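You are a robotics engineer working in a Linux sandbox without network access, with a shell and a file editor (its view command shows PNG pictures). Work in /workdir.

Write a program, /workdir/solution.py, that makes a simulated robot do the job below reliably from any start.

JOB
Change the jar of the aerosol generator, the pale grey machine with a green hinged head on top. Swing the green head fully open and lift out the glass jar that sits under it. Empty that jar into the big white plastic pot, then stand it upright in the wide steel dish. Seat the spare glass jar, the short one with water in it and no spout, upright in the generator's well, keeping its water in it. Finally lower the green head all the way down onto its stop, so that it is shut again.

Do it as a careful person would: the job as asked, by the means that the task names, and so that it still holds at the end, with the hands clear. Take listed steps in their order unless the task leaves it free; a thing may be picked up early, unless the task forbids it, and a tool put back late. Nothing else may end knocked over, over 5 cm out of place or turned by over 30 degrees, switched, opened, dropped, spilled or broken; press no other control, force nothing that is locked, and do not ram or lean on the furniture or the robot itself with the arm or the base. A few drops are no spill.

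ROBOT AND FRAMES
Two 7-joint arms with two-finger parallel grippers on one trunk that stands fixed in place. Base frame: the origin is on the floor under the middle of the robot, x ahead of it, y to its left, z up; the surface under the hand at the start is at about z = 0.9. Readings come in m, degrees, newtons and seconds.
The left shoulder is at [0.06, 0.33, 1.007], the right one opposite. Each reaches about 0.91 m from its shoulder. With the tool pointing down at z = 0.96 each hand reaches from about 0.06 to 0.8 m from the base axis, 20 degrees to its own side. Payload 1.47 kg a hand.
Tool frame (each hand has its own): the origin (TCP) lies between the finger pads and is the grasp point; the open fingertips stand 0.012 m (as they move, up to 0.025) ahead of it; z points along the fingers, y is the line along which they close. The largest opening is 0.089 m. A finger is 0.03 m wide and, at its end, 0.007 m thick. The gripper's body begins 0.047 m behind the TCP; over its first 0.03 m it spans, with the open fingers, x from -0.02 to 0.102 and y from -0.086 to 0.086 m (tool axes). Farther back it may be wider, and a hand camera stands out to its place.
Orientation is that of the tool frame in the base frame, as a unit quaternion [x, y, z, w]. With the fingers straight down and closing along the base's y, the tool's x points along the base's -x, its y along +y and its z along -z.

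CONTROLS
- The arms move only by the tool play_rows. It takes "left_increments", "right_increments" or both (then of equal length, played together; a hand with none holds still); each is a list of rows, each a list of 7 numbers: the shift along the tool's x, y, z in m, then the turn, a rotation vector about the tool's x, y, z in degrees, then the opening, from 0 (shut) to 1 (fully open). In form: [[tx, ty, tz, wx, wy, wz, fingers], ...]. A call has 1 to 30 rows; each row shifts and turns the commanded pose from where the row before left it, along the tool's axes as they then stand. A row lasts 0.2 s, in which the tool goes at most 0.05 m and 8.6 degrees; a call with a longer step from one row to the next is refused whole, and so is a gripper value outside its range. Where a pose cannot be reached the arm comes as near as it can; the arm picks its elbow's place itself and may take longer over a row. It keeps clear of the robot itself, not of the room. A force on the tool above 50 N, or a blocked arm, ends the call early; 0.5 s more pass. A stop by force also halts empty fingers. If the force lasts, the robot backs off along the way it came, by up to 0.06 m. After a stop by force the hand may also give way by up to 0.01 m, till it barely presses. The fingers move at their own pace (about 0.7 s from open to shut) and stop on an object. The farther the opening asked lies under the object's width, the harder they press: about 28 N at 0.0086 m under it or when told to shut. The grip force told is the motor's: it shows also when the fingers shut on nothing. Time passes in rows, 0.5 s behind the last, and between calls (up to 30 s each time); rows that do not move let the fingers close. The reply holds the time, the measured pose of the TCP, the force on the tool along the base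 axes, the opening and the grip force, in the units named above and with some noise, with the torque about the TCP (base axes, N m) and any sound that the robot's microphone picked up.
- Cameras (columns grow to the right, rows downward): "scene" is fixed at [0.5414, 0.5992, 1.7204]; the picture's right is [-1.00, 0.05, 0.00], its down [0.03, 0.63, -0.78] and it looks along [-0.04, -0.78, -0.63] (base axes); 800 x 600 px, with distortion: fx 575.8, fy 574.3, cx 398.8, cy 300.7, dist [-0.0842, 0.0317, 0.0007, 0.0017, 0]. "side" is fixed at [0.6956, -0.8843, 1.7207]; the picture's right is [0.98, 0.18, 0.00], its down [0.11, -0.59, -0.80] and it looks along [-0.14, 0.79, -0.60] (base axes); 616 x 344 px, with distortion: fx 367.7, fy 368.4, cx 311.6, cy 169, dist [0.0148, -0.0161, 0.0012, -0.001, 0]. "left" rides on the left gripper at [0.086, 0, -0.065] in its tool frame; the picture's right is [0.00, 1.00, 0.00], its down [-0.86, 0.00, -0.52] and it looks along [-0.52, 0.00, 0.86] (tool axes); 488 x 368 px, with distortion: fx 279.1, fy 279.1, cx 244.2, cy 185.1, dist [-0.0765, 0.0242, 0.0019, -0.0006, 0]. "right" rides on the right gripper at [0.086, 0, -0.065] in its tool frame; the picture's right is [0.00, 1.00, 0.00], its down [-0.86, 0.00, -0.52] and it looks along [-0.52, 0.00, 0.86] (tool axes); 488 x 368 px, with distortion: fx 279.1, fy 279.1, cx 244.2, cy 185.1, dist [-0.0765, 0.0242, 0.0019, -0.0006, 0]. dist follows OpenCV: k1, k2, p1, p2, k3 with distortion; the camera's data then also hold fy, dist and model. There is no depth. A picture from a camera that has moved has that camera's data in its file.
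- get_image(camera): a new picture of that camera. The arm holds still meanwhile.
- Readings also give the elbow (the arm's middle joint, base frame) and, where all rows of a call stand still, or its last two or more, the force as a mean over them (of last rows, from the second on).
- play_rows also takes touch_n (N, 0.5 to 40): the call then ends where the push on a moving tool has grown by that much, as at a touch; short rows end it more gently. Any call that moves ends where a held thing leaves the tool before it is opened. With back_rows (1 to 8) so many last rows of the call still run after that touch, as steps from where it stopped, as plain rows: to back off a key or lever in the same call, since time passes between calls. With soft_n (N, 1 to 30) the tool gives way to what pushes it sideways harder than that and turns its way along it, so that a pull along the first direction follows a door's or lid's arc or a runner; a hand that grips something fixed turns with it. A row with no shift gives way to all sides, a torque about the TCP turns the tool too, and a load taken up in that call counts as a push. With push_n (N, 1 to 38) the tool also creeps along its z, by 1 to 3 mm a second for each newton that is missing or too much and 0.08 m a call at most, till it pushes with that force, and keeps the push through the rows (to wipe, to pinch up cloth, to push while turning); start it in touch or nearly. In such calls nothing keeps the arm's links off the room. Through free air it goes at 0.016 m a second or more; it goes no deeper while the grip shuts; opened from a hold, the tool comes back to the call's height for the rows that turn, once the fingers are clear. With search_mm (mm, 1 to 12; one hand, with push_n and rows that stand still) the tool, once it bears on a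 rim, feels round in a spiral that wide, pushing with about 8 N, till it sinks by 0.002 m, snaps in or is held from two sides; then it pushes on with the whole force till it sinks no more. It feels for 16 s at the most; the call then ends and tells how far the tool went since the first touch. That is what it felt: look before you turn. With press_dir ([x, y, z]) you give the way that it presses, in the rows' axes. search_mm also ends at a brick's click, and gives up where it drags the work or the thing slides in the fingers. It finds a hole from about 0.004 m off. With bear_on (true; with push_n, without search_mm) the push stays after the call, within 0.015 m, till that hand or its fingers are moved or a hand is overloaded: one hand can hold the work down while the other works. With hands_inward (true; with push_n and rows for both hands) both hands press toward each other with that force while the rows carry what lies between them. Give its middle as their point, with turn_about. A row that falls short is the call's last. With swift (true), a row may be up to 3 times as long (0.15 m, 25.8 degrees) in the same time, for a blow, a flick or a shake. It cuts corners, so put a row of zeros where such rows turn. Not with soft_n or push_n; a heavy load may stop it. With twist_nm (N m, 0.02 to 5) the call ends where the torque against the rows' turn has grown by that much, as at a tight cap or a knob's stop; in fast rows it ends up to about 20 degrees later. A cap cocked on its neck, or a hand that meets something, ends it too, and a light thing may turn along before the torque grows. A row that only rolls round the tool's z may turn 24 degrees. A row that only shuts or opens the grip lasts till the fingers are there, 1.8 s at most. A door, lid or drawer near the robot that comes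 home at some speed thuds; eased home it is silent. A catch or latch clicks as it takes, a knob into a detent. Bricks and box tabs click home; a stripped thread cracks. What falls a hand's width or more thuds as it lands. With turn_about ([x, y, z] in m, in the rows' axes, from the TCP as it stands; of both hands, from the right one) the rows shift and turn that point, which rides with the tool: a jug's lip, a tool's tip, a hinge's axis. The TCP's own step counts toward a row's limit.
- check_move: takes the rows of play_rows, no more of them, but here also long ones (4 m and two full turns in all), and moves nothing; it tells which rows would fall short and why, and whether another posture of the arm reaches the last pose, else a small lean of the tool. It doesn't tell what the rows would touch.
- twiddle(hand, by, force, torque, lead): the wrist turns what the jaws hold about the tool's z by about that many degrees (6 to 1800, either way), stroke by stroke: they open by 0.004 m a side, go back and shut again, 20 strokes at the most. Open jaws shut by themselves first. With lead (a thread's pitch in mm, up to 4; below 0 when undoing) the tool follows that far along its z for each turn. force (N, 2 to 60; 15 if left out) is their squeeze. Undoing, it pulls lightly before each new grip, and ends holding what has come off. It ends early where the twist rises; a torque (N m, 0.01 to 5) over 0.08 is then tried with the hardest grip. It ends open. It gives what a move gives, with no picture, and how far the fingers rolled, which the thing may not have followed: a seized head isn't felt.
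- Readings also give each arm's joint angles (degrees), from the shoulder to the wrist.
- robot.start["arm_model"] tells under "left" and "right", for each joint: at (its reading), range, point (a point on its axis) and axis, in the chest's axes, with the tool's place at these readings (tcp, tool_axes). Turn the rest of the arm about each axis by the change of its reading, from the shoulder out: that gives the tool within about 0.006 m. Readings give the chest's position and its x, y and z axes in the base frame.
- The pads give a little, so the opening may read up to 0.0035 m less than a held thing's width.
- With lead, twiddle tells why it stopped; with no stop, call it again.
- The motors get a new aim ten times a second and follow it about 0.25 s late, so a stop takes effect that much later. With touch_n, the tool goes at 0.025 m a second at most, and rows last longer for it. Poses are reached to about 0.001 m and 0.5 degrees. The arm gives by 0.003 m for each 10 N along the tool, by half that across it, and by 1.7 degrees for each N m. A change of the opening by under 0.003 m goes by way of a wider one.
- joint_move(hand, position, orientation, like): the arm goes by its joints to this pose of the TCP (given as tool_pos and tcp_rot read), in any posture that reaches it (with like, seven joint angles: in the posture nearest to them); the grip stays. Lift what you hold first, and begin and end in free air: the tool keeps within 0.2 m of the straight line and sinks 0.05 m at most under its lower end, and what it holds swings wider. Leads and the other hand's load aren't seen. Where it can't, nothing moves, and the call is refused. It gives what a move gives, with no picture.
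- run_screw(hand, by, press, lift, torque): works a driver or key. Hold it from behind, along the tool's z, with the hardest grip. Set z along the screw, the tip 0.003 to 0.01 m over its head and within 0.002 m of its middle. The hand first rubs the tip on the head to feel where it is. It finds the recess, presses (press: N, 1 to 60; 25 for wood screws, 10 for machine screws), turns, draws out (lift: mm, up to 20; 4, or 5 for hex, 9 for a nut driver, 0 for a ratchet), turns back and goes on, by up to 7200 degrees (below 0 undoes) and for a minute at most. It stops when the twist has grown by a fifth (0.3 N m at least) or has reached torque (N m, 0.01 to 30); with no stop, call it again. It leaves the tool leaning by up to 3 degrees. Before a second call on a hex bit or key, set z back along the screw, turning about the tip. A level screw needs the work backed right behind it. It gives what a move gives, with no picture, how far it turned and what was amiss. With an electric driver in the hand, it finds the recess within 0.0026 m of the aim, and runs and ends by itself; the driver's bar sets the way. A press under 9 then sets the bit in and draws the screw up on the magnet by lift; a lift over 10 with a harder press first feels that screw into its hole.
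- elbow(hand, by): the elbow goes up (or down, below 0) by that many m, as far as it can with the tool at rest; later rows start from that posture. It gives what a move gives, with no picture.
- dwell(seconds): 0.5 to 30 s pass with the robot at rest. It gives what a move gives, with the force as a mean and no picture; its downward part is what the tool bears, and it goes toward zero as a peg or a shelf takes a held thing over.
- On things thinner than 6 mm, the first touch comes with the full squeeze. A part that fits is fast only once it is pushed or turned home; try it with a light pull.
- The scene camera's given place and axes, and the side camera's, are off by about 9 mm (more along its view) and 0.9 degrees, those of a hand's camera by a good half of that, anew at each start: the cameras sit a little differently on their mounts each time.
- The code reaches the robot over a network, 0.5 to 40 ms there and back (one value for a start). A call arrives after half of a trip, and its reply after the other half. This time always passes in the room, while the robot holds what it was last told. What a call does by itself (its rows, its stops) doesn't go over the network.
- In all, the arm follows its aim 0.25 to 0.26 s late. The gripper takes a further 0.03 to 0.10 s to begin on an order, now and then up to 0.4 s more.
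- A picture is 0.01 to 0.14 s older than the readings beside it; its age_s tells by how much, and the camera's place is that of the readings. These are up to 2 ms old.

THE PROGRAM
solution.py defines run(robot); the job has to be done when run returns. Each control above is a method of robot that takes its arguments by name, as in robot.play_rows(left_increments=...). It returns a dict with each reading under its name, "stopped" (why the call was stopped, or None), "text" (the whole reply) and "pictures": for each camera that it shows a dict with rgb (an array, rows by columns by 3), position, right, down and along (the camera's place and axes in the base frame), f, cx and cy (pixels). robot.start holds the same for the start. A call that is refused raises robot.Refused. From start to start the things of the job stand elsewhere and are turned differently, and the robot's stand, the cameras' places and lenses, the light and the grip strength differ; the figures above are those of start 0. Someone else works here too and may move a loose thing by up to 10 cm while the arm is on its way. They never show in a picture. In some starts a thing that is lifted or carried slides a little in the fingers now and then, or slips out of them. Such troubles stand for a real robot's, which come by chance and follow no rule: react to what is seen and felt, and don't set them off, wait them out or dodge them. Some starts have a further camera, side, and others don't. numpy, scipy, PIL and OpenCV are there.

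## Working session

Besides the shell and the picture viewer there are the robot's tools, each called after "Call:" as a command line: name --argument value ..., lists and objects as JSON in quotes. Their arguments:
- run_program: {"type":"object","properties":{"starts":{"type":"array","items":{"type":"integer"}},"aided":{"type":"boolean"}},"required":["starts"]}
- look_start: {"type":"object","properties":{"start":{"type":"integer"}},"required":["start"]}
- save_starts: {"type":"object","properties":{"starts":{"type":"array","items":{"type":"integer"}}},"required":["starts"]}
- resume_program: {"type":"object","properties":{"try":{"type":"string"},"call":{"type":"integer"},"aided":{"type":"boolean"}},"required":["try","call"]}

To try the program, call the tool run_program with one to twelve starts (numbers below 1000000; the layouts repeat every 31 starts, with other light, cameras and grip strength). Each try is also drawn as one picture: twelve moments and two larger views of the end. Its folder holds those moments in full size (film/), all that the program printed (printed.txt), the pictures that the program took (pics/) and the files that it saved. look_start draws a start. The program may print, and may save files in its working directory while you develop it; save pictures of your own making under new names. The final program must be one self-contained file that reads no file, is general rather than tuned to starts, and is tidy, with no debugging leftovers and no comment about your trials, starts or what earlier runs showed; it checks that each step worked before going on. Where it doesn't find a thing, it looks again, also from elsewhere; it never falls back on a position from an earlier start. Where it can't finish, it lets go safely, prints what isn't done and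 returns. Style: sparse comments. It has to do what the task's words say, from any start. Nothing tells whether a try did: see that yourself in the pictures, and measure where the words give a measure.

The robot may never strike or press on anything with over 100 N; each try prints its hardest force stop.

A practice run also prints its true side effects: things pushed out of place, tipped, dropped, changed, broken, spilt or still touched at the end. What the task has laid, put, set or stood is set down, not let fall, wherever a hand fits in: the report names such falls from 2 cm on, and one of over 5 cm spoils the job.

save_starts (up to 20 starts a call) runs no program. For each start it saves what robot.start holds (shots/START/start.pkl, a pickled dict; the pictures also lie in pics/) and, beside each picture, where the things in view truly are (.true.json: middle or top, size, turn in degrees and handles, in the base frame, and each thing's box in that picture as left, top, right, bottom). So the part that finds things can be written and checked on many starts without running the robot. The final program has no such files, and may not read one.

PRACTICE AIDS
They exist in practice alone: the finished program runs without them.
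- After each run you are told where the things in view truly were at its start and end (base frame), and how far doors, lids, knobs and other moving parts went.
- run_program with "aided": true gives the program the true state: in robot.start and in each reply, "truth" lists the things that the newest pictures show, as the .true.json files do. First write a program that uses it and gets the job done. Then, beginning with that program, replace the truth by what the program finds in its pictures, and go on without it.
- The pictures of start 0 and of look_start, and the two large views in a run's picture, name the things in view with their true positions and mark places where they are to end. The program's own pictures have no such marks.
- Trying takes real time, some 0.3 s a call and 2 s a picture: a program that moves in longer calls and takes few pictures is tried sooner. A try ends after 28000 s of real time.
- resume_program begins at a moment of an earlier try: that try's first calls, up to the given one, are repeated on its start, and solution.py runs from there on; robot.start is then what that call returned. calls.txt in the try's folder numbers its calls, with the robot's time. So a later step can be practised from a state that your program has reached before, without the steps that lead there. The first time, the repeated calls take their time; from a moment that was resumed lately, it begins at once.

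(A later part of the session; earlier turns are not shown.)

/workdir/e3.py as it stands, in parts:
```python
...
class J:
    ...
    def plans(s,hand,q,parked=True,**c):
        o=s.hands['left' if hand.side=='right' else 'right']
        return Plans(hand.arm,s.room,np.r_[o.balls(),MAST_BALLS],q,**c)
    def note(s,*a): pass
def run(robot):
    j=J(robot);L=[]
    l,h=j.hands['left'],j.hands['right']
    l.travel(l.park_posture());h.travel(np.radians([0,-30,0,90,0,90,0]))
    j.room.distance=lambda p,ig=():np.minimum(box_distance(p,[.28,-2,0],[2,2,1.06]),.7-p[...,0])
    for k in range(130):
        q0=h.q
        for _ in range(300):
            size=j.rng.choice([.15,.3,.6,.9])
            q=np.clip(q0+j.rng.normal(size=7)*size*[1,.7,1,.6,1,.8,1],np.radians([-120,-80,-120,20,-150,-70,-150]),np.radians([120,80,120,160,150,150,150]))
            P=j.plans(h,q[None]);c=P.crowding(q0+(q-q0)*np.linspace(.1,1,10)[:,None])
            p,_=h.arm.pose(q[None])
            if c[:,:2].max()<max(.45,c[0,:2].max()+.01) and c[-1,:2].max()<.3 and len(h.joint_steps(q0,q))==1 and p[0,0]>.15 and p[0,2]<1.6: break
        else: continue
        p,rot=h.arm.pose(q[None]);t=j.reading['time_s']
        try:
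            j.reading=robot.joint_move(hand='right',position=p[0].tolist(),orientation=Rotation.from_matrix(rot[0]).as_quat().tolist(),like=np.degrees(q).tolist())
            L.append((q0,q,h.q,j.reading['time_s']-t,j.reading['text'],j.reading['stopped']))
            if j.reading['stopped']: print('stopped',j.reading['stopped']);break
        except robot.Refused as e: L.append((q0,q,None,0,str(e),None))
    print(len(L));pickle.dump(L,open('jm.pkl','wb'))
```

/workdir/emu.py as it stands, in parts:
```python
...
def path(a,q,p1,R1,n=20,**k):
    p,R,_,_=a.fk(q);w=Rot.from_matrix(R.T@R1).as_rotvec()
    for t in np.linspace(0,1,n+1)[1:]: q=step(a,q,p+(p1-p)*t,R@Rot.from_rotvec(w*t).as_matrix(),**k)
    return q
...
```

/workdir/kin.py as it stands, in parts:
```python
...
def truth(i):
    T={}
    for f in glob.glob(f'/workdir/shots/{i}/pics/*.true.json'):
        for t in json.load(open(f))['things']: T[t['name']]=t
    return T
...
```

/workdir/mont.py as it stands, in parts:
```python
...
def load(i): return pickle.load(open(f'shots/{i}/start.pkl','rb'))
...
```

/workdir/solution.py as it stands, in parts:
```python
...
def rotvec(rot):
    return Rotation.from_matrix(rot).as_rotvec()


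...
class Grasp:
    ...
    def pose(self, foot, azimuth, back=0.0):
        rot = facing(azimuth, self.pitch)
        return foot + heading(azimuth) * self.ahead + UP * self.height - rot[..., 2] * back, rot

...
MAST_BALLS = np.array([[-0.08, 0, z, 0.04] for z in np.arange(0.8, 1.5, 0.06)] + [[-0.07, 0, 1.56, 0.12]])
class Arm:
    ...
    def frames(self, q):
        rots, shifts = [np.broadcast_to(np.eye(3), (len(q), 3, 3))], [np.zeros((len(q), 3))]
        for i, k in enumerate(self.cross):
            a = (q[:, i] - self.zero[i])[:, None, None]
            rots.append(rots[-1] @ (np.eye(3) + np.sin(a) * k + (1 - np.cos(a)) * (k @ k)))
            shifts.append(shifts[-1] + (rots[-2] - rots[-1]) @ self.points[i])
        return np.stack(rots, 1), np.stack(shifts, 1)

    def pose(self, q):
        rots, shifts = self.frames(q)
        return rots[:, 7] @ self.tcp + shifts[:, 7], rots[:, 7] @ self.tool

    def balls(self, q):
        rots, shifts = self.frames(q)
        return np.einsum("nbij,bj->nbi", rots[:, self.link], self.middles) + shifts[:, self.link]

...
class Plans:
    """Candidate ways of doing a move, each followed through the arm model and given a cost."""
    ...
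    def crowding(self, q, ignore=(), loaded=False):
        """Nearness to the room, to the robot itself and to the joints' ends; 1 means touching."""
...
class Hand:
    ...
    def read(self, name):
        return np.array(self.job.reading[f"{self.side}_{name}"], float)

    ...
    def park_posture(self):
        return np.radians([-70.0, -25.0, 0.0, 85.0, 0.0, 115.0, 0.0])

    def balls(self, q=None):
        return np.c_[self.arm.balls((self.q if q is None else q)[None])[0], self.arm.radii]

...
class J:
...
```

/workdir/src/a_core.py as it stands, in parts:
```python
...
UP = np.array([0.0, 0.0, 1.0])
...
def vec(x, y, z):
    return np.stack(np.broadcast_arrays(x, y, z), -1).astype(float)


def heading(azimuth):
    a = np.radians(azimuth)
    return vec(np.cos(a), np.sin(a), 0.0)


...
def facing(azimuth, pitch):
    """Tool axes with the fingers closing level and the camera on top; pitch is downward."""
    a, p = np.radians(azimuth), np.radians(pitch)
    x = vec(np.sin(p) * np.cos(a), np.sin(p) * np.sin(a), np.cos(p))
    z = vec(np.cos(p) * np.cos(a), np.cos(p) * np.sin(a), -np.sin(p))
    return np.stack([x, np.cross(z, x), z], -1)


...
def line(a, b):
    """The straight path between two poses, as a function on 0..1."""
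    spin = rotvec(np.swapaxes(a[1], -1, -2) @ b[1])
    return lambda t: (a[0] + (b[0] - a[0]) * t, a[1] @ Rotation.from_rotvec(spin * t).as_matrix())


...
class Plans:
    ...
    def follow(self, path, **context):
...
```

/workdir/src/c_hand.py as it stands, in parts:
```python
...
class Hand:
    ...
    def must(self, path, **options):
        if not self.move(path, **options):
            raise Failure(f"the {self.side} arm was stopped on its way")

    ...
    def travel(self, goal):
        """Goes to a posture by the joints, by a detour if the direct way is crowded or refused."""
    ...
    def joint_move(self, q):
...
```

```bash
cd /workdir; python3 - <<'EOF'
import pickle,numpy as np
np.set_printoptions(precision=0,suppress=True,linewidth=200)
L=pickle.load(open('runs/009_start2/jm.pkl','rb'))
d=np.degrees
E=[]
for q0,q,g,t,text,st in L:
    if g is None: print('REF',d(q0),d(q),text);continue
    e=np.abs(d(g-q)).max();E.append((e,np.abs(d(q-q0)).max(),t))
    if e>3: print('%.1f'%e,'t %.1f'%t,d(q0),d(q),d(g),[l for l in text.split('\n') if not l.startswith(('left_','right_','time_s','chest','left joints','right joints'))])
E=np.array(E);np.set_printoptions(precision=2);print(np.percentile(E[:,0],[10,50,75,90,95]));print(E[:25])
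EOF
```

```text
REF [  0. -30.  -0.  90.  -0.  90.  -0.] [ 19. -22. -22.  98.   6.  49.   1.] it found no way there; nothing moved
3.4 t 0.8 [  64.  -42.   20.  146. -100.   91.  -74.] [ 69. -44.  12. 146. -98.  94. -72.] [ 66. -44.  15. 146. -97.  92. -72.] []
REF [ 42. -50.  -5. 130. -94.  88. -65.] [  54.   -8.  -17.  125. -150.  136.  -72.] it found no way there; nothing moved
181.2 t 5.1 [-11. -39.  38. 146. -72.  91. -54.] [ -21.  -80.   -9.  160. -150.   54.  -60.] [  6. -46. -16. 157.  28. -92. 121.] []
27.4 t 1.6 [ 46. -53. -35. 131.  46.   3. 127.] [ 27. -60. -38. 130.  58.   7. 127.] [  1. -45. -30. 127.  86.  29. 113.] []
145.9 t 2.0 [ 15. -48. -37. 106.  73.  -4. 106.] [ 62. -80. -41. 122.  -7. -25. 135.] [-42. -30. -15. 117. 139.  62.  74.] []
3.9 t 0.9 [-42. -30. -15. 117. 139.  62.  74.] [-55. -37.  -6. 114. 141.  53.  83.] [-51. -37.  -8. 113. 140.  52.  81.] []
5.5 t 1.8 [-36.  -9. -28. 105. 102.  35.  51.] [-26.  -6. -30. 100.  97.  49.  60.] [-31.  -6. -25. 100.  98.  50.  60.] []
10.5 t 0.9 [-31.  -6. -25. 100.  98.  50.  60.] [-14.  -3. -30.  99. 109.  54.  48.] [-25.  -2. -20.  99. 109.  54.  48.] []
6.4 t 1.8 [ -5.  10. -41.  77. 106. 128.  36.] [ 18.  -9. -99.  58.  94. 122.  43.] [ 16. -11. -92.  58.  90. 119.  42.] []
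3.7 t 1.3 [ 10. -17. -98.  66.  89. 122.  55.] [ 23.   9. -93.  68.  70. 138.  38.] [ 23.  12. -96.  68.  73. 140.  37.] []
6.6 t 2.1 [ 23.  12. -96.  68.  73. 140.  37.] [  12.   23. -111.   60.  109.  140.   69.] [  14.   20. -107.   59.  102.  136.   68.] []
5.9 t 1.6 [  14.   20. -107.   59.  102.  136.   68.] [  3.  38. -98.  72. 116. 115.  24.] [  4.  34. -93.  72. 110. 112.  22.] []
6.6 t 2.0 [  4.  34. -93.  72. 110. 112.  22.] [ -12.   25. -120.   60.  121.  136.   13.] [  -8.   22. -118.   60.  114.  133.   11.] []
4.3 t 2.6 [  -8.   22. -118.   60.  114.  133.   11.] [ 33.  16. -88.  41.  71. 128. -49.] [ 34.  14. -84.  42.  66. 126. -48.] []
10.8 t 1.8 [ 10.  21. -58.  42.  39. 112. -46.] [-26.   7.  -2.  34.  87. 132. -60.] [-19.   7. -13.  33.  90. 133. -60.] []
3.2 t 2.6 [  7.  25. -35.  41.  46. 125. -55.] [ 19.  21.  20.  29.  43. 146. -41.] [ 20.  21.  17.  29.  44. 147. -41.] []
4.3 t 2.0 [  4.   7.  28.  51.  53. 134. -35.] [-15.  11.   9.  44.  52. 138. -63.] [-18.  10.  13.  44.  51. 138. -63.] []
3.8 t 2.5 [-18.  20.  19.  60.  43. 150. -26.] [-33.   9.  75.  33.  -2. 150. -25.] [-34.   7.  72.  34.   1. 149. -28.] []
3.9 t 1.2 [-34.   7.  72.  34.   1. 149. -28.] [-28.  10.  84.  30. -31. 150. -41.] [-28.   9.  80.  30. -28. 149. -42.] []
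12.5 t 1.3 [-28.   9.  80.  30. -28. 149. -42.] [-61.  12.  80.  20. -43. 144. -37.] [-56.  11.  67.  19. -36. 143. -39.] []
36.8 t 2.4 [-56.  11.  67.  19. -36. 143. -39.] [ -44.   11.   65.   20.   34.  150. -106.] [-42.  18. 102.  18.   5. 148. -94.] []
3.6 t 1.4 [ -60.   15.   83.   30.   14.  122. -116.] [-69.   2.  81.  31.  20. 131. -78.] [-68.   1.  78.  31.  22. 131. -79.] []
16.6 t 1.7 [-68.   1.  78.  31.  22. 131. -79.] [-22.   1.  82.  48.  -7. 129. -55.] [-39.   1.  98.  48.  -7. 128. -56.] []
5.7 t 1.2 [-51.  -6.  92.  48.   1. 120. -45.] [-67.  -9. 103.  31. -12. 116. -48.] [-64.  -9.  98.  32.  -9. 115. -49.] []
7.1 t 1.2 [-64.  -9.  98.  32.  -9. 115. -49.] [-95.  -8. 120.  46.  -6. 105. -29.] [-90.  -9. 113.  46.  -4. 104. -30.] []
8.3 t 1.2 [-90.  -9. 113.  46.  -4. 104. -30.] [-116.    0.   92.   52.  -23.   96.  -10.] [-108.    1.   85.   51.  -24.   96.   -9.] []
6.8 t 1.5 [-108.    1.   85.   51.  -24.   96.   -9.] [-112.   24.   75.   37.  -60.   58.   11.] [-111.   22.   68.   37.  -53.   56.   10.] []
8.7 t 2.0 [-111.   22.   68.   37.  -53.   56.   10.] [-120.   -7.  120.   71.  -81.   92.   80.] [-114.   -9.  111.   71.  -79.   90.   80.] []
9.8 t 1.2 [-114.   -9.  111.   71.  -79.   90.   80.] [ -96.   -9.  116.   71. -102.   94.   78.] [-91. -12. 106.  71. -97.  91.  78.] []
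7.8 t 1.0 [-91. -12. 106.  71. -97.  91.  78.] [-104.   -8.  106.   86. -116.   86.   78.] [ -99.  -11.   98.   85. -112.   83.   79.] []
5.3 t 1.0 [ -99.  -11.   98.   85. -112.   83.   79.] [ -88.   -1.  107.   86. -124.   85.   94.] [ -83.   -1.  101.   86. -124.   85.   94.] []
4.6 t 1.6 [-89. -56.  43.  45. -32. 144. 152.] [-101.  -21.   79.   45.  -23.  150.  150.] [-101.  -23.   74.   47.  -20.  149.  148.] []
REF [-101.  -23.   74.   47.  -20.  149.  148.] [-120.  -21.  118.   66. -103.  123.  112.] it found no way there; nothing moved
4.4 t 0.9 [-96. -23.  72.  48. -12. 144. 147.] [-94. -39.  61.  48. -17. 150. 135.] [-92. -36.  65.  48. -20. 151. 140.] []
4.3 t 0.9 [-70. -26.  70.  43. -38. 135. 128.] [-64. -21.  79.  49. -44. 132. 138.] [-64. -23.  75.  49. -40. 130. 136.] []
4.4 t 1.0 [-64. -23.  75.  49. -40. 130. 136.] [-77. -10.  77.  36. -32. 134. 123.] [-76. -11.  73.  37. -29. 133. 122.] []
6.2 t 1.1 [-76. -11.  73.  37. -29. 133. 122.] [-73.  -8.  80.  39. -34. 122. 122.] [-76. -11.  76.  40. -28. 121. 120.] []
5.9 t 2.4 [-80.  -2.  58.  47. -18. 127. 124.] [-114.   16.   72.   86.   24.  147.   94.] [-110.   14.   66.   85.   24.  148.   91.] []
4.9 t 2.0 [-110.   14.   66.   85.   24.  148.   91.] [-120.   45.   91.   84.  -46.  133.  121.] [-120.   40.   86.   85.  -43.  129.  118.] []
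6.4 t 1.4 [-120.   40.   86.   85.  -43.  129.  118.] [-95.   3. 120.  66. -47. 150.  93.] [-88.   4. 115.  66. -47. 151.  93.] []
8.4 t 1.3 [-120.  -28.  120.   34.   41.  150.   90.] [-119.  -31.  100.   20.   46.  123.   64.] [-115.  -29.  105.   24.   38.  120.   64.] []
10.6 t 1.1 [-115.  -29.  105.   24.   38.  120.   64.] [-120.  -29.   94.   23.   59.  120.   79.] [-120.  -27.  104.   24.   49.  118.   80.] []
3.1 t 1.3 [-120.  -27.  104.   24.   49.  118.   80.] [-120.  -48.   70.   37.   82.  124.   58.] [-119.  -47.   72.   38.   79.  123.   58.] []
5.8 t 1.5 [-119.  -47.   72.   38.   79.  123.   58.] [-120.  -52.   56.   29.  121.  134.   39.] [-119.  -51.   60.   30.  115.  133.   38.] []
4.2 t 1.8 [-116.  -20.   44.   62.   26.   93.   67.] [-120.  -16.   50.   61.   31.   74.   82.] [-116.  -15.   49.   61.   28.   74.   84.] []
3.4 t 1.8 [-116.  -13.   42.   60.   22.   81.   77.] [-119.  -28.   25.   62.   26.   91.   84.] [-116.  -27.   24.   62.   24.   90.   85.] []
4.0 t 1.6 [-116.  -27.   24.   62.   24.   90.   85.] [-120.  -52.   58.   20.   28.  108.  124.] [-123.  -52.   56.   16.   32.  110.  124.] []
4.7 t 1.2 [-123.  -52.   56.   16.   32.  110.  124.] [-114.  -41.   41.   20.   35.   95.  118.] [-116.  -38.   45.   16.   32.   96.  119.] []
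7.0 t 1.3 [-116.  -38.   45.   16.   32.   96.  119.] [-120.  -38.   47.   20.   27.   91.  148.] [-125.  -37.   44.   14.   34.   94.  148.] []
7.9 t 0.9 [-121.  -33.   48.   18.   35.   94.  131.] [-116.  -32.   51.   20.   33.  104.  130.] [-123.  -30.   52.   12.   38.  107.  131.] []
9.5 t 1.5 [-123.  -30.   52.   12.   38.  107.  131.] [-109.  -31.   86.   21.   32.  131.  146.] [-99. -30.  85.  29.  25. 127. 146.] []
4.4 t 2.0 [-99. -30.  85.  29.  25. 127. 146.] [-120.  -27.   86.   30.   -8.  129.  137.] [-118.  -28.   81.   32.   -6.  128.  136.] []
[ 0.58  2.4   4.63  8.3  10.74]
[[  2.05  17.47   1.1 ]
 [  0.95  23.49   1.2 ]
 [  2.85   7.13   0.8 ]
 [  1.2   14.76   1.  ]
 [  1.01  11.75   1.8 ]
 [  0.67  24.26   2.  ]
 [  1.23  22.5    1.1 ]
 [  0.76  32.92   1.4 ]
 [  0.27  14.47   1.1 ]
 [  0.32   7.28   1.7 ]
 [  0.68  40.78   1.6 ]
 [  2.79  58.27   2.6 ]
 [  0.34  20.39   1.2 ]
 [  1.48  10.82   0.9 ]
 [  2.22  39.16   1.6 ]
 [  2.99  40.24   1.6 ]
 [  3.44   7.64   0.8 ]
 [  1.51   7.46   0.9 ]
 [  0.3   26.12   1.2 ]
 [  0.63  12.3    1.  ]
 [  0.97  37.01   1.6 ]
 [  0.84  53.2    1.7 ]
 [181.17  78.1    5.1 ]
 [  0.5   22.2    1.2 ]
 [  1.98  20.02   1.8 ]]
```

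```bash
cd /workdir; python3 - <<'EOF'
exec(open('solution.py').read())
from kin import load
class R: start=load(2)
j=J(R);h=j.hands['right'];l=j.hands['left']
np.set_printoptions(precision=2,suppress=True,linewidth=200)
L=pickle.load(open('runs/009_start2/jm.pkl','rb'))
d=np.degrees
rows=[]
for q0,q,g,t,text,st in L:
    e=999 if g is None else np.abs(d(g-q)).max()
    Q=q0+(q-q0)*np.linspace(0,1,11)[:,None]
    p,r=h.arm.pose(Q);b=h.arm.balls(Q)
    P=Plans(h.arm,j.room,np.r_[l.balls(l.park_posture()),MAST_BALLS],Q)
    c=P.crowding(Q).max(0)
    ang=np.degrees(np.linalg.norm(rotvec(r[0].T@r[-1])))
    rows.append((e,p[0],p[-1],c,ang,r[-1][:,2]))
    if e>14: print(round(e),p[0],p[-1],'crowd',c,'ang %.0f'%ang,'z',r[-1][:,2],'zmin %.2f'%p[:,2].min(),d(q0).round(),d(q).round())
print(np.percentile([r[2][2] for r in rows],[0,10,50,90,100]))
print(L[1][4])
EOF
```

```text
999 [ 0.41 -0.33  1.35] [ 0.57 -0.38  1.36] crowd [0.06 0.   0.  ] ang 28 z [ 0.81  0.14 -0.57] zmin 1.35 [  0. -30.  -0.  90.  -0.  90.  -0.] [ 19. -22. -22.  98.   6.  49.   1.]
999 [ 0.4  -0.41  1.38] [ 0.41 -0.23  1.44] crowd [0. 0. 0.] ang 70 z [-0.06 -0.52  0.85] zmin 1.38 [ 42. -50.  -5. 130. -94.  88. -65.] [  54.   -8.  -17.  125. -150.  136.  -72.]
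181 [ 0.37 -0.4   1.2 ] [ 0.22 -0.54  1.4 ] crowd [0.53 0.   0.18] ang 41 z [ 0.23 -0.65  0.72] zmin 1.20 [-11. -39.  38. 146. -72.  91. -54.] [ -21.  -80.   -9.  160. -150.   54.  -60.]
27 [ 0.52 -0.38  1.36] [ 0.44 -0.57  1.37] crowd [0. 0. 0.] ang 24 z [0.98 0.1  0.2 ] zmin 1.36 [ 46. -53. -35. 131.  46.   3. 127.] [ 27. -60. -38. 130.  58.   7. 127.]
146 [ 0.31 -0.74  1.5 ] [ 0.35 -0.64  1.53] crowd [0. 0. 0.] ang 32 z [ 0.65 -0.07  0.75] zmin 1.50 [ 15. -48. -37. 106.  73.  -4. 106.] [ 62. -80. -41. 122.  -7. -25. 135.]
37 [ 0.33 -0.48  1.41] [ 0.25 -0.22  1.43] crowd [1.24 0.   0.12] ang 140 z [-0.14  0.42 -0.89] zmin 1.40 [-56.  11.  67.  19. -36. 143. -39.] [ -44.   11.   65.   20.   34.  150. -106.]
17 [ 0.34 -0.2   1.43] [ 0.27 -0.05  1.34] crowd [1.3 0.  0. ] ang 22 z [ 0.09  0.   -1.  ] zmin 1.34 [-68.   1.  78.  31.  22. 131. -79.] [-22.   1.  82.  48.  -7. 129. -55.]
999 [ 0.28 -0.36  1.37] [ 0.39 -0.42  1.53] crowd [1.46 0.   0.  ] ang 74 z [-0.58 -0.76  0.3 ] zmin 1.37 [-101.  -23.   74.   47.  -20.  149.  148.] [-120.  -21.  118.   66. -103.  123.  112.]
[1.06 1.23 1.38 1.53 1.59]
time_s: 13.1
left_tool_pos: [0.1555, 0.5918, 1.2938]
left_tcp_rot: [0.818, 0.573, 0.036, -0.024]
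left_ft_force: [0.4, 0.1, -0.6]
left_wrist_torque: [-0.03, 0.01, 0.0]
left_opening: 0.0886
left_grip_force: 0.0
left_joint angles: [-69.3, -25.0, -0.4, 85.0, -0.1, 115.0, 0.3]
left_elbow: [0.0349, 0.2601, 1.2917]
right_tool_pos: [0.4137, -0.4415, 1.3389]
right_tcp_rot: [0.963, -0.047, 0.257, -0.064]
right_ft_force: [-0.4, -0.3, -0.2]
right_wrist_torque: [-0.02, -0.01, 0.01]
right_opening: 0.0888
right_grip_force: 0.1
right_joint angles: [-0.4, -26.4, -16.7, 88.1, 6.8, 89.9, -10.1]
right_elbow: [-0.0288, -0.3451, 1.2929]
chest position: [-0.0001, -0.0, 1.0071]
chest axes: [[1.0, -0.0001, 0.0], [0.0001, 1.0, 0.0001], [0.0, -0.0001, 1.0]]
```

```bash
cd /workdir; python3 - <<'EOF'
exec(open('solution.py').read())
from kin import load
class R: start=load(2)
j=J(R);h=j.hands['right'];A=h.arm
np.set_printoptions(precision=2,suppress=True,linewidth=200)
L=pickle.load(open('runs/009_start2/jm.pkl','rb'))
d=np.degrees
def jac(q):
    rots,sh=A.frames(q[None]);p=rots[:,7]@A.tcp+sh[:,7]
    axes=np.einsum("nbij,bj->nbi",rots[:,:7],A.axes);pts=np.einsum("nbij,bj->nbi",rots[:,:7],A.points)+sh[:,:7]
    return np.concatenate([np.cross(axes,p[:,None]-pts),axes],2)[0].T
X=[];Y=[];M=[]
for q0,q,g,t,text,st in L:
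    if g is None or np.abs(d(g-q)).max()>20: continue
    u,s,vt=np.linalg.svd(jac(q));n=vt[-1]
    r=n@(g-q);X.append(np.r_[n@(q0-q),n*q*-1,n]);Y.append(r);M.append((d(r),d(n@(q0-q)),d(np.linalg.norm(g-q-r*n)),s[5],t,d(np.abs(q-q0).max())))
X=np.array(X);Y=np.array(Y);M=np.array(M)
w=np.linalg.lstsq(X,Y,rcond=None)[0];print(w,d(Y.std()),d((Y-X@w).std()))
print(M[:50])
EOF
```

```text
[ 0.08  0.07  0.2   0.03 -0.14  0.08 -0.08  0.06  0.05 -0.07  0.08 -0.09  0.13 -0.02  0.09] 5.591429093052906 4.008687734267943
[[ -2.79  -2.83   0.56   0.13   1.1   17.47]
 [ -1.2  -22.46   0.18   0.12   1.2   23.49]
 [  3.56   3.5    0.42   0.13   0.8    7.13]
 [  1.61   7.29   0.19   0.12   1.    14.76]
 [  1.48  -3.33   0.37   0.11   1.8   11.75]
 [  1.07   8.99   0.41   0.13   2.    24.26]
 [  1.64  13.05   0.26   0.13   1.1   22.5 ]
 [ -1.   -40.42   0.4    0.15   1.4   32.92]
 [ -0.2  -12.29   0.41   0.17   1.1   14.47]
 [  0.41   0.55   0.16   0.18   1.7    7.28]
 [ -0.82 -19.28   0.39   0.16   1.6   40.78]
 [ -3.65 -26.86   0.28   0.2    2.6   58.27]
 [  0.33  14.53   0.59   0.2    1.2   20.39]
 [ -2.01   8.5    0.18   0.2    0.9   10.82]
 [ -3.05 -11.97   0.19   0.19   1.6   39.16]
 [ -4.21 -14.1    0.2    0.18   1.6   40.24]
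 [ -4.84  -7.92   0.26   0.18   0.8    7.64]
 [ -2.05   2.57   0.43   0.19   0.9    7.46]
 [ -0.42  -3.24   0.24   0.2    1.2   26.12]
 [  0.23 -12.92   0.78   0.2    1.    12.3 ]
 [ -1.39  35.13   0.28   0.2    1.6   37.01]
 [  1.2   22.75   0.33   0.15   1.7   53.2 ]
 [ -0.14   2.36   0.82   0.12   1.2   22.2 ]
 [ -2.68 -18.45   0.67   0.13   1.8   20.02]
 [  1.77 -45.4    0.2    0.07   3.    77.2 ]
 [ -0.07   9.12   0.7    0.08   1.6   41.89]
 [ -3.92 -12.     1.69   0.02   1.2   27.57]
 [ -3.22  -3.76   1.15   0.06   0.9   12.8 ]
 [ -2.87  -3.5    1.     0.1    1.1   15.1 ]
 [ -3.66   4.08   0.5    0.1    1.4   29.9 ]
 [ -1.45  12.11   0.47   0.11   1.7   11.01]
 [ -2.89  -1.55   0.37   0.1    1.    12.4 ]
 [  0.09 -44.98   0.66   0.04   1.3   33.74]
 [ -0.05  -2.97   4.09   0.01   1.1   11.1 ]
 [ -0.6  -11.29   1.23   0.04   1.    14.76]
 [ -1.34   4.7    1.67   0.06   1.1   14.94]
 [  0.8    0.32   1.94   0.08   1.     6.94]
 [ -3.71  -9.39   0.3    0.17   1.5   44.87]
 [ -3.33 -25.93   0.75   0.14   1.5   42.35]
 [ -1.74 -12.44   0.48   0.1    1.2   17.7 ]
 [ -2.43 -12.1    0.62   0.09   1.    11.7 ]
 [ -0.52   1.82   0.11   0.08   1.    16.54]
 [ -2.    -5.38   0.52   0.07   0.9    6.68]
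 [ -5.08 -14.59   0.54   0.19   0.9   13.59]
 [  1.95 -23.15   0.42   0.15   1.4   25.42]
 [  1.15  -4.77   0.6    0.15   0.8    5.86]
 [ -3.79  -4.45   0.57   0.15   1.1    9.52]
 [  7.35   8.2    0.28   0.15   1.8   14.14]
 [ 14.47  15.05   0.33   0.15   0.9   16.6 ]
 [ -3.62  -4.13   0.45   0.16   1.7   10.25]]
```

```bash
cd /workdir; python3 - <<'EOF'
s=open('e3.py').read()
s=s[:s.index("def run(robot)")]+'''
def run(robot):
    np.set_printoptions(precision=1,suppress=True,linewidth=200)
    j=J(robot);L=[]
    l,h=j.hands['left'],j.hands['right']
    A=np.radians([0,-30,0,90,0,90,0]);B=np.radians([19,-22,-22,98,6,49,1])
    l.travel(l.park_posture());h.travel(A)
    def jm(q,like=True,dp=0):
        p,rot=h.arm.pose(q[None]);t=j.reading['time_s']
        k={'like':np.degrees(q).tolist()} if like else {}
        try:
            j.reading=robot.joint_move(hand='right',position=(p[0]+dp).tolist(),orientation=Rotation.from_matrix(rot[0]).as_quat().tolist(),**k)
            h.aim=p[0]+dp,rot[0]
            print('ok',like,dp,np.degrees(q),np.degrees(h.q));return True
        except robot.Refused as e: print('REF',like,dp,np.degrees(q),e)
    for like,dp in((1,0),(1,0),(1,0),(0,0),(1,.002),(1,-.01),(1,np.array([0,0,.05])),(1,np.array([-.05,0,0]))):
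        if jm(B,like,dp): jm(A)
    for t in(.25,.5,.75,1): jm(A+(B-A)*t)
    for by in(.02,-.02,-.02,-.02,.03,.03):
        e0=h.read('elbow');j.reading=robot.elbow(hand='right',by=by);print('elbow',by,(h.read('elbow')-e0)*1000,np.degrees(h.q),j.reading['time_s'],j.reading['stopped'],[l for l in j.reading['text'].split('\\n') if not l.startswith(('left_','right_','time_s','chest'))])
'''
open('e4.py','w').write(s)
EOF
cat src/a_core.py src/c_hand.py src/d_plan.py e4.py > solution.py
```

```text
(no output)
```

Call:
run_program --starts '[2]' --aided true

```text
start 2: the program ran to its end; ended at 56 s after 31 calls; force stops 0; side effects: none; picture: runs/010_start2/film.png
truly, at the start (base frame, m): generator head middle [0.824, 0.16, 1.091], turned to -0.0 degrees (shut 0.0, open 100.0); generator jar middle [0.805, 0.16, 1.039], turned -90.0 degrees; waste water pot middle [0.361, -0.141, 0.965], turned -137.0 degrees; steel parts dish middle [0.411, 0.093, 0.921], turned -99.0 degrees; spare jar middle [0.536, 0.336, 0.939], turned -131.0 degrees; well of the generator top [0.805, 0.16, 1.0], turned -90.0 degrees; absolute filter middle [0.595, -0.31, 0.95], turned -86.0 degrees; coarse filter middle [0.615, -0.405, 0.95], turned -99.0 degrees; clogged filter middle [0.62, -0.22, 0.95], turned -77.0 degrees
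truly, at the end (base frame, m): generator head middle [0.824, 0.16, 1.091], turned to -0.0 degrees (shut 0.0, open 100.0); generator jar middle [0.805, 0.16, 1.039], turned -90.0 degrees; waste water pot middle [0.361, -0.141, 0.965], turned -137.0 degrees; steel parts dish middle [0.411, 0.093, 0.921], turned -99.0 degrees; spare jar middle [0.536, 0.336, 0.939], turned -131.0 degrees; well of the generator top [0.805, 0.16, 1.0], turned -90.0 degrees; coarse filter middle [0.615, -0.405, 0.95], turned -99.0 degrees; absolute filter middle [0.595, -0.31, 0.95], turned -86.0 degrees; clogged filter middle [0.62, -0.22, 0.95], turned -77.0 degrees
truly, parts that move: generator head turns from 0 (shut) to 100 (open) degrees: -0 at the start, -0 to -0 on the way, -0 at the end
  72.  -6. 140. -88.] [-17. -15.  -2.  72.  -6. 140. -87.]
JM DIFF [-92. -19.  10.  88.  -9. 144. -36.] [-88. -19.   7.  87.  -9. 145. -34.]
JM DIFF [ 43.   1.   5. 100.  43. 118.  80.] [ 37.   1.  12. 100.  44. 119.  80.]
ok 1 0 [ 19. -22. -22.  98.   6.  49.   1.] [-98.2 -40.3  43.   92.6  74.3  82.7 -32.7]
ok True 0 [  0. -30.   0.  90.   0.  90.   0.] [ -0.3 -30.    0.1  90.    0.1  90.    0. ]
ok 1 0 [ 19. -22. -22.  98.   6.  49.   1.] [-98.1 -40.4  43.   92.8  74.4  82.3 -32.6]
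ok True 0 [  0. -30.   0.  90.   0.  90.   0.] [  0.3 -30.   -0.1  89.9  -0.2  90.2   0. ]
ok 1 0 [ 19. -22. -22.  98.   6.  49.   1.] [-98.3 -40.3  43.1  92.6  74.6  82.6 -32.8]
ok True 0 [  0. -30.   0.  90.   0.  90.   0.] [ -0.2 -30.    0.   90.    0.2  90.   -0.4]
ok 0 0 [ 19. -22. -22.  98.   6.  49.   1.] [-98.3 -40.6  43.   92.8  74.6  82.5 -32.9]
ok True 0 [  0. -30.   0.  90.   0.  90.   0.] [ -0.2 -30.1   0.2  90.    0.   89.9   0.1]
ok 1 0.002 [ 19. -22. -22.  98.   6.  49.   1.] [-98.7 -40.   43.5  91.7  74.4  82.7 -32.2]
ok True 0 [  0. -30.   0.  90.   0.  90.   0.] [ -0.1 -30.1   0.   90.1   0.2  89.9  -0.1]
REF 1 -0.01 [ 19. -22. -22.  98.   6.  49.   1.] it found no way there; nothing moved
ok 1 [0.  0.  0.1] [ 19. -22. -22.  98.   6.  49.   1.] [ 15.1 -15.7 -20.5  83.4   9.9  58.8  -0.2]
ok True 0 [  0. -30.   0.  90.   0.  90.   0.] [  0.3 -30.3  -0.1  90.4  -0.2  89.7   0.4]
ok 1 [-0.1  0.   0. ] [ 19. -22. -22.  98.   6.  49.   1.] [-90.  -43.4  33.2  99.3  71.7  85.5 -34.7]
ok True 0 [  0. -30.   0.  90.   0.  90.   0.] [ -0.1 -30.    0.1  90.    0.   90.1   0. ]
ok True 0 [  4.8 -28.   -5.5  92.    1.5  79.8   0.2] [  4.3 -28.   -5.1  91.9   1.6  79.8   0.4]
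ok True 0 [  9.5 -26.  -11.   94.    3.   69.5   0.5] [  8.7 -25.7 -10.6  93.7   3.4  69.9   0.3]
ok True 0 [ 14.3 -24.  -16.5  96.    4.5  59.3   0.8] [ 14.6 -24.1 -16.7  96.    4.2  59.2   0.8]
ok True 0 [ 19. -22. -22.  98.   6.  49.   1.] [ 18.4 -21.8 -21.7  97.7   6.7  49.3   0.3]
elbow 0.02 [0. 0. 0.] [ 18.4 -21.8 -21.7  97.9   6.7  49.2   0.3] 50.7 None []
elbow -0.02 [  4.  -65.9 -14.8] [ 48.7 -29.8 -39.6  97.5 -16.8  50.4  15.1] 51.9 None []
elbow -0.02 [ 14.6 -44.9 -14.1] [ 63.5 -37.  -44.8  96.5 -32.3  54.8  24.4] 53.0 None []
elbow -0.02 [ 22.6 -32.3 -23.8] [ 74.8 -44.  -45.9  95.2 -45.4  60.9  31.4] 54.0 None []
elbow 0.03 [-24.6  45.3  25.3] [ 59.  -34.5 -43.6  96.8 -27.3  53.1  21.5] 55.0 None []
elbow 0.03 [-20.7  86.5  25.9] [ 22.2 -22.5 -24.2  98.    4.3  49.    1.9] 56.4 None []
```

```bash
cd /workdir
tail -22 runs/006_start27/printed.txt | head -8 | cut -c1-250; python3 - <<'EOF'
exec(open('tplan.py').read().split("if __name__")[0])
import pickle
for run,i in(('006_start27',27),('006_start13',13)):
    L=pickle.load(open(f'runs/{run}/log.pkl','rb'));e=L[-1];r=e['reading'];print(e['tag'],e['side'],r['left_joint angles'],r['right_joint angles'],r[e['side']+'_tool_pos'])
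    for k,t in e['truth'].items(): print('  ',k,t.get('centre',t.get('top')),t.get('size'))
    j=J(i);j.reading=r;h=j.hands[e['side']]
    print(np.c_[h.arm.link,h.balls()].round(3)[:21])
EOF
```

```text
poured t 103.8 [0.4675, -0.1103, 1.1247] F [0.3, -0.4, -1.1] op 0.0678 24.3 q [ -6  14  79 109 -88  73 -38] None []
emptied t 113.1 [0.4917, -0.0924, 1.1276] F [0.9, -0.1, -1.1] op 0.0666 23.8 q [-31  70 104  94 -28  58 -48] None []
   held old_emptied jar in tool [-0.0103  0.0005  0.0072] tilt 0 op 0.0666
   held old_dish jar in tool [-0.0108 -0.0003  0.0074] tilt 0 op 0.0666
  STOP stopped in row 2 (left hand): the arm was blocked (forearm on something outside); the commanded pose is now the measured one [] [-0.0039 -0.0015  0.0303] [ 0.5 -0.1 -1. ]
Traceback (most recent call last):
  File "<stdin>", line 4, in <module>
KeyError: 'left_joint angles'
```

View /workdir/runs/006_start27/film.png

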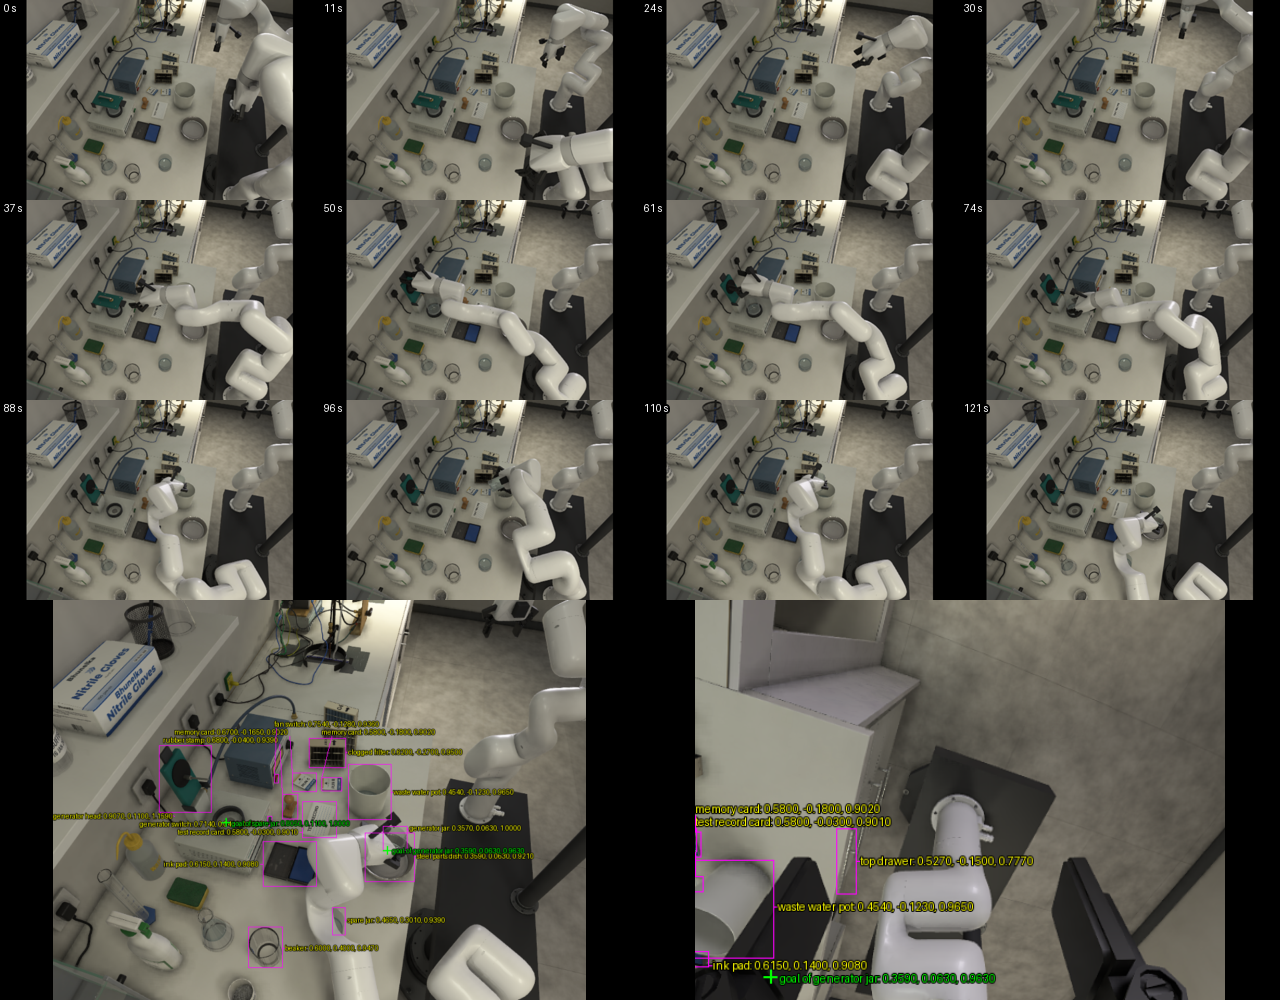

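```bash
cd /workdir; python3 - <<'EOF'
s=open('e3.py').read()
s=s[:s.index("def run(robot)")]+'''
def run(robot):
    np.set_printoptions(precision=1,suppress=True,linewidth=200)
    j=J(robot);L=[];rng=j.rng
    l,r=j.hands['left'],j.hands['right']
    def up(h):
        j.reading=robot.elbow(hand=h.side,by=.3);print('up',h.side,np.degrees(h.q),h.read('elbow')*1000,j.reading['time_s'],j.reading['stopped'],[x for x in j.reading['text'].split('\\n') if not x.startswith(('left_','right_','time_s','chest'))])
    def park(h): h.must((vec(.16,.55*h.sign,1.33),facing(90.*h.sign,80.)));q=h.q;up(h);L.append(('up',h.side,q,h.q))
    park(l);park(r)
    for h,o in((r,l),(l,r)):
        h.must((vec(.3,.2*h.sign,1.25),facing(0.,40.)));q=h.q;up(h);L.append(('up',h.side,q,h.q))
        for k in range(70):
            base=(o if k%2 else h).arm.shoulder
            goal=(base*[1,1,0]+heading(rng.uniform(-100,100))*rng.uniform(.05,.15)+UP*rng.uniform(.95,1.3),facing(rng.uniform(-150,150),rng.uniform(25,38)))
            pth=line(h.aim,goal);poses=[pth(t) for t in np.linspace(0,1,31)]
            rows=[[*map(float,r0.T@(p1-p0)),*map(float,np.degrees(rotvec(r0.T@r1))),1.] for (p0,r0),(p1,r1) in zip(poses,poses[1:])]
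            a=robot.check_move(**{h.side+'_increments':rows})
            L.append(('check',h.side,h.q,o.q,poses,{k:v for k,v in a.items() if k not in('truth','pictures')}))
        park(h)
    pickle.dump(L,open('cm.pkl','wb'))
'''
open('e5.py','w').write(s)
EOF
cat src/a_core.py src/c_hand.py src/d_plan.py e5.py > solution.py; python3 - <<'EOF'
exec(open('/workdir/solution.py').read())
import sys;sys.path.insert(0,'/workdir')
from kin import load
class R: start=load(2)
j=J(R)
for h in j.hands.values():
    P=j.plans(h,h.q[None]);a=h.aim
    for g in((vec(.16,.55*h.sign,1.33),facing(90.*h.sign,80.)),(vec(.3,.2*h.sign,1.25),facing(0.,40.))):
        P.follow(line(a,g));a=g;print(np.degrees(P.q).round(),P.worst.round(2),P.extra)
EOF
```

```text
[[ 116.  -37.    8.   27.  -37.  178. -175.]] [[1.71 2.08 1.14 0.  ]] [72.04063361]
[[ 175.  -70.  -13.  106.  -32.  178. -175.]] [[2.3  2.08 1.14 0.  ]] [184.07520869]
[[-23. -31. -15.  80. -19. 123.  43.]] [[1.08 0.   0.   0.  ]] [0.03420056]
[[ 12. -69.  16. 136.  -4.  65.  24.]] [[1.08 0.   0.   0.  ]] [0.06259442]
```

```bash
cd /workdir; df -h . | tail -1; python3 - <<'EOF'
from kin import *
np.set_printoptions(precision=3,suppress=True,linewidth=200)
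for i in range(31):
    if i==3: continue
    T=truth(i);s=load(i)
    print(i,np.array(T['well of the generator']['top'][:2]),*[np.array(T[n]['centre'][:2]) if n in T else None for n in('waste water pot','steel parts dish','spare jar')],np.array(s['left_tool_pos']),np.array(s['right_tool_pos']),s['left_joint angles'][6],s['right_joint angles'][6],'side' in s['pictures'],s['pictures']['scene']['position'])
EOF
```

```text
/dev/vda        252G  1.6G   80G   2% /
0 [ 0.755 -0.09 ] [ 0.399 -0.399] [ 0.34  -0.035] [0.45  0.122] [0.301 0.11  1.356] [ 0.27  -0.173  1.356] -136.9 -142.4 True [0.541 0.599 1.72 ]
1 [0.755 0.01 ] [ 0.365 -0.466] [0.29  0.034] [0.446 0.395] [0.281 0.153 1.356] [ 0.297 -0.12   1.356] -141.5 -138.2 True [ 0.516 -0.733  1.908]
2 [0.805 0.16 ] [ 0.361 -0.141] [0.411 0.093] [0.536 0.336] [0.267 0.176 1.356] [ 0.327 -0.33   1.229] -139.7 156.2 True [ 0.558 -0.566  1.912]
4 [ 0.705 -0.04 ] [ 0.278 -0.476] [ 0.269 -0.053] [0.549 0.13 ] [0.434 0.33  1.229] [ 0.28  -0.156  1.356] -141.5 -140.1 True [ 0.454 -0.73   1.896]
5 [0.805 0.16 ] [ 0.419 -0.165] [0.384 0.103] [0.558 0.319] [0.267 0.176 1.356] [ 0.327 -0.33   1.229] -139.7 156.2 True [0.289 0.58  1.916]
6 [ 0.705 -0.24 ] [ 0.313 -0.592] [ 0.292 -0.285] [0.304 0.023] [0.327 0.33  1.229] [ 0.217 -0.236  1.356] 149.5 -137.3 True [ 0.521 -0.822  1.913]
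7 [0.705 0.26 ] [ 0.327 -0.134] [0.286 0.111] [0.292 0.392] [0.228 0.225 1.356] [ 0.327 -0.33   1.229] -141.8 -151.2 True [0.457 0.703 1.902]
8 [ 0.705 -0.04 ] [ 0.233 -0.448] [0.251 0.062] [0.535 0.117] [0.297 0.12  1.356] [ 0.29  -0.137  1.356] -137.9 -139.8 True [ 0.423 -0.939  1.771]
9 [0.755 0.11 ] [ 0.402 -0.241] [0.324 0.129] [0.464 0.51 ] [0.25  0.2   1.356] [ 0.327 -0.33   1.229] -141.0 156.2 True [0.146 0.868 1.65 ]
10 [ 0.805 -0.14 ] [ 0.421 -0.45 ] [ 0.364 -0.153] [0.508 0.241] [0.327 0.33  1.23 ] [ 0.288 -0.141  1.356] 156.2 -140.2 True [-0.006 -1.049  1.881]
11 [0.805 0.16 ] [ 0.43  -0.139] [0.341 0.105] [0.41  0.338] [0.256 0.193 1.356] [ 0.327 -0.33   1.229] -138.7 156.2 True [ 0.463 -0.872  2.143]
12 [0.805 0.16 ] [ 0.338 -0.129] [0.348 0.171] [0.576 0.358] [0.263 0.183 1.356] [ 0.327 -0.33   1.229] -139.1 -151.2 True [ 0.623 -0.52   1.964]
13 [0.705 0.11 ] [ 0.23 -0.03] [0.225 0.299] [0.318 0.125] [0.242 0.209 1.356] [ 0.327 -0.33   1.23 ] -138.6 -158.5 True [ 0.254 -0.54   1.955]
14 [ 0.705 -0.14 ] [ 0.237 -0.42 ] [ 0.33  -0.073] [0.242 0.076] [0.434 0.33  1.23 ] [ 0.242 -0.21   1.356] 154.9 -137.7 True [ 0.058 -0.779  2.224]
15 [0.705 0.16 ] [ 0.332 -0.142] [0.246 0.108] [0.273 0.496] [0.229 0.225 1.356] [ 0.327 -0.33   1.229] -139.7 156.2 True [0.216 0.924 1.679]
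16 [0.755 0.11 ] [ 0.276 -0.061] [0.303 0.18 ] [0.29  0.441] [0.245 0.206 1.356] [ 0.327 -0.33   1.229] -137.8 -151.8 True [0.47  0.761 1.871]
17 [0.705 0.16 ] [ 0.353 -0.146] [0.315 0.094] [0.47  0.334] [0.264 0.181 1.356] [ 0.327 -0.33   1.23 ] -140.5 -151.2 True [0.371 1.026 1.982]
18 [0.755 0.06 ] [ 0.382 -0.394] [ 0.378 -0.132] [0.302 0.25 ] [0.286 0.143 1.356] [ 0.327 -0.33   1.23 ] -141.0 152.6 True [ 0.604 -0.847  1.744]
19 [ 0.705 -0.14 ] [ 0.286 -0.578] [ 0.248 -0.005] [ 0.304 -0.178] [0.327 0.33  1.229] [ 0.241 -0.21   1.356] 151.9 -137.7 True [0.395 0.417 1.969]
20 [ 0.705 -0.14 ] [ 0.237 -0.58 ] [ 0.271 -0.153] [0.265 0.168] [0.327 0.33  1.23 ] [ 0.247 -0.204  1.356] -141.6 -139.3 True [ 0.521 -1.016  1.666]
21 [0.705 0.06 ] [ 0.263 -0.147] [0.241 0.063] [0.215 0.263] [0.282 0.152 1.356] [ 0.327 -0.33   1.229] -141.5 156.2 True [ 0.569 -0.593  1.92 ]
22 [ 0.705 -0.34 ] [ 0.329 -0.556] [ 0.323 -0.278] [ 0.254 -0.056] [0.327 0.33  1.229] [ 0.207 -0.244  1.356] -157.1 -140.4 True [ 0.516 -1.129  2.066]
23 [0.705 0.16 ] [ 0.245 -0.093] [0.348 0.076] [0.203 0.349] [0.223 0.23  1.356] [ 0.327 -0.33   1.229] -137.5 156.2 True [0.372 0.697 1.892]
24 [0.705 0.16 ] [ 0.321 -0.145] [0.253 0.121] [0.277 0.443] [0.255 0.194 1.356] [ 0.327 -0.33   1.229] -138.2 156.2 True [0.529 0.618 1.968]
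25 [0.755 0.16 ] [ 0.353 -0.121] [0.3   0.178] [0.542 0.295] [0.245 0.206 1.356] [ 0.327 -0.33   1.23 ] -136.7 -148.4 True [ 0.63  -0.734  1.788]
26 [0.755 0.01 ] [ 0.354 -0.469] [ 0.379 -0.125] [0.258 0.168] [0.294 0.129 1.356] [ 0.285 -0.146  1.355] -139.2 -141.5 True [ 0.659 -0.826  1.89 ]
27 [0.805 0.11 ] [ 0.454 -0.123] [0.359 0.063] [0.465 0.301] [0.252 0.198 1.356] [ 0.327 -0.33   1.229] -138.7 156.2 True [0.403 0.636 1.893]
28 [0.755 0.11 ] [ 0.334 -0.128] [0.345 0.079] [0.419 0.49 ] [0.245 0.207 1.356] [ 0.327 -0.33   1.229] -139.0 156.2 True [ 0.666 -0.542  1.859]
29 [0.805 0.11 ] [ 0.414 -0.163] [0.343 0.236] [0.678 0.295] [0.275 0.164 1.356] [ 0.327 -0.33   1.23 ] -142.1 152.5 True [0.602 0.984 2.041]
30 [0.755 0.21 ] [ 0.278 -0.082] [0.297 0.162] [0.39  0.369] [0.244 0.207 1.356] [ 0.327 -0.33   1.229] -140.5 156.2 True [ 0.483 -0.518  1.984]
```

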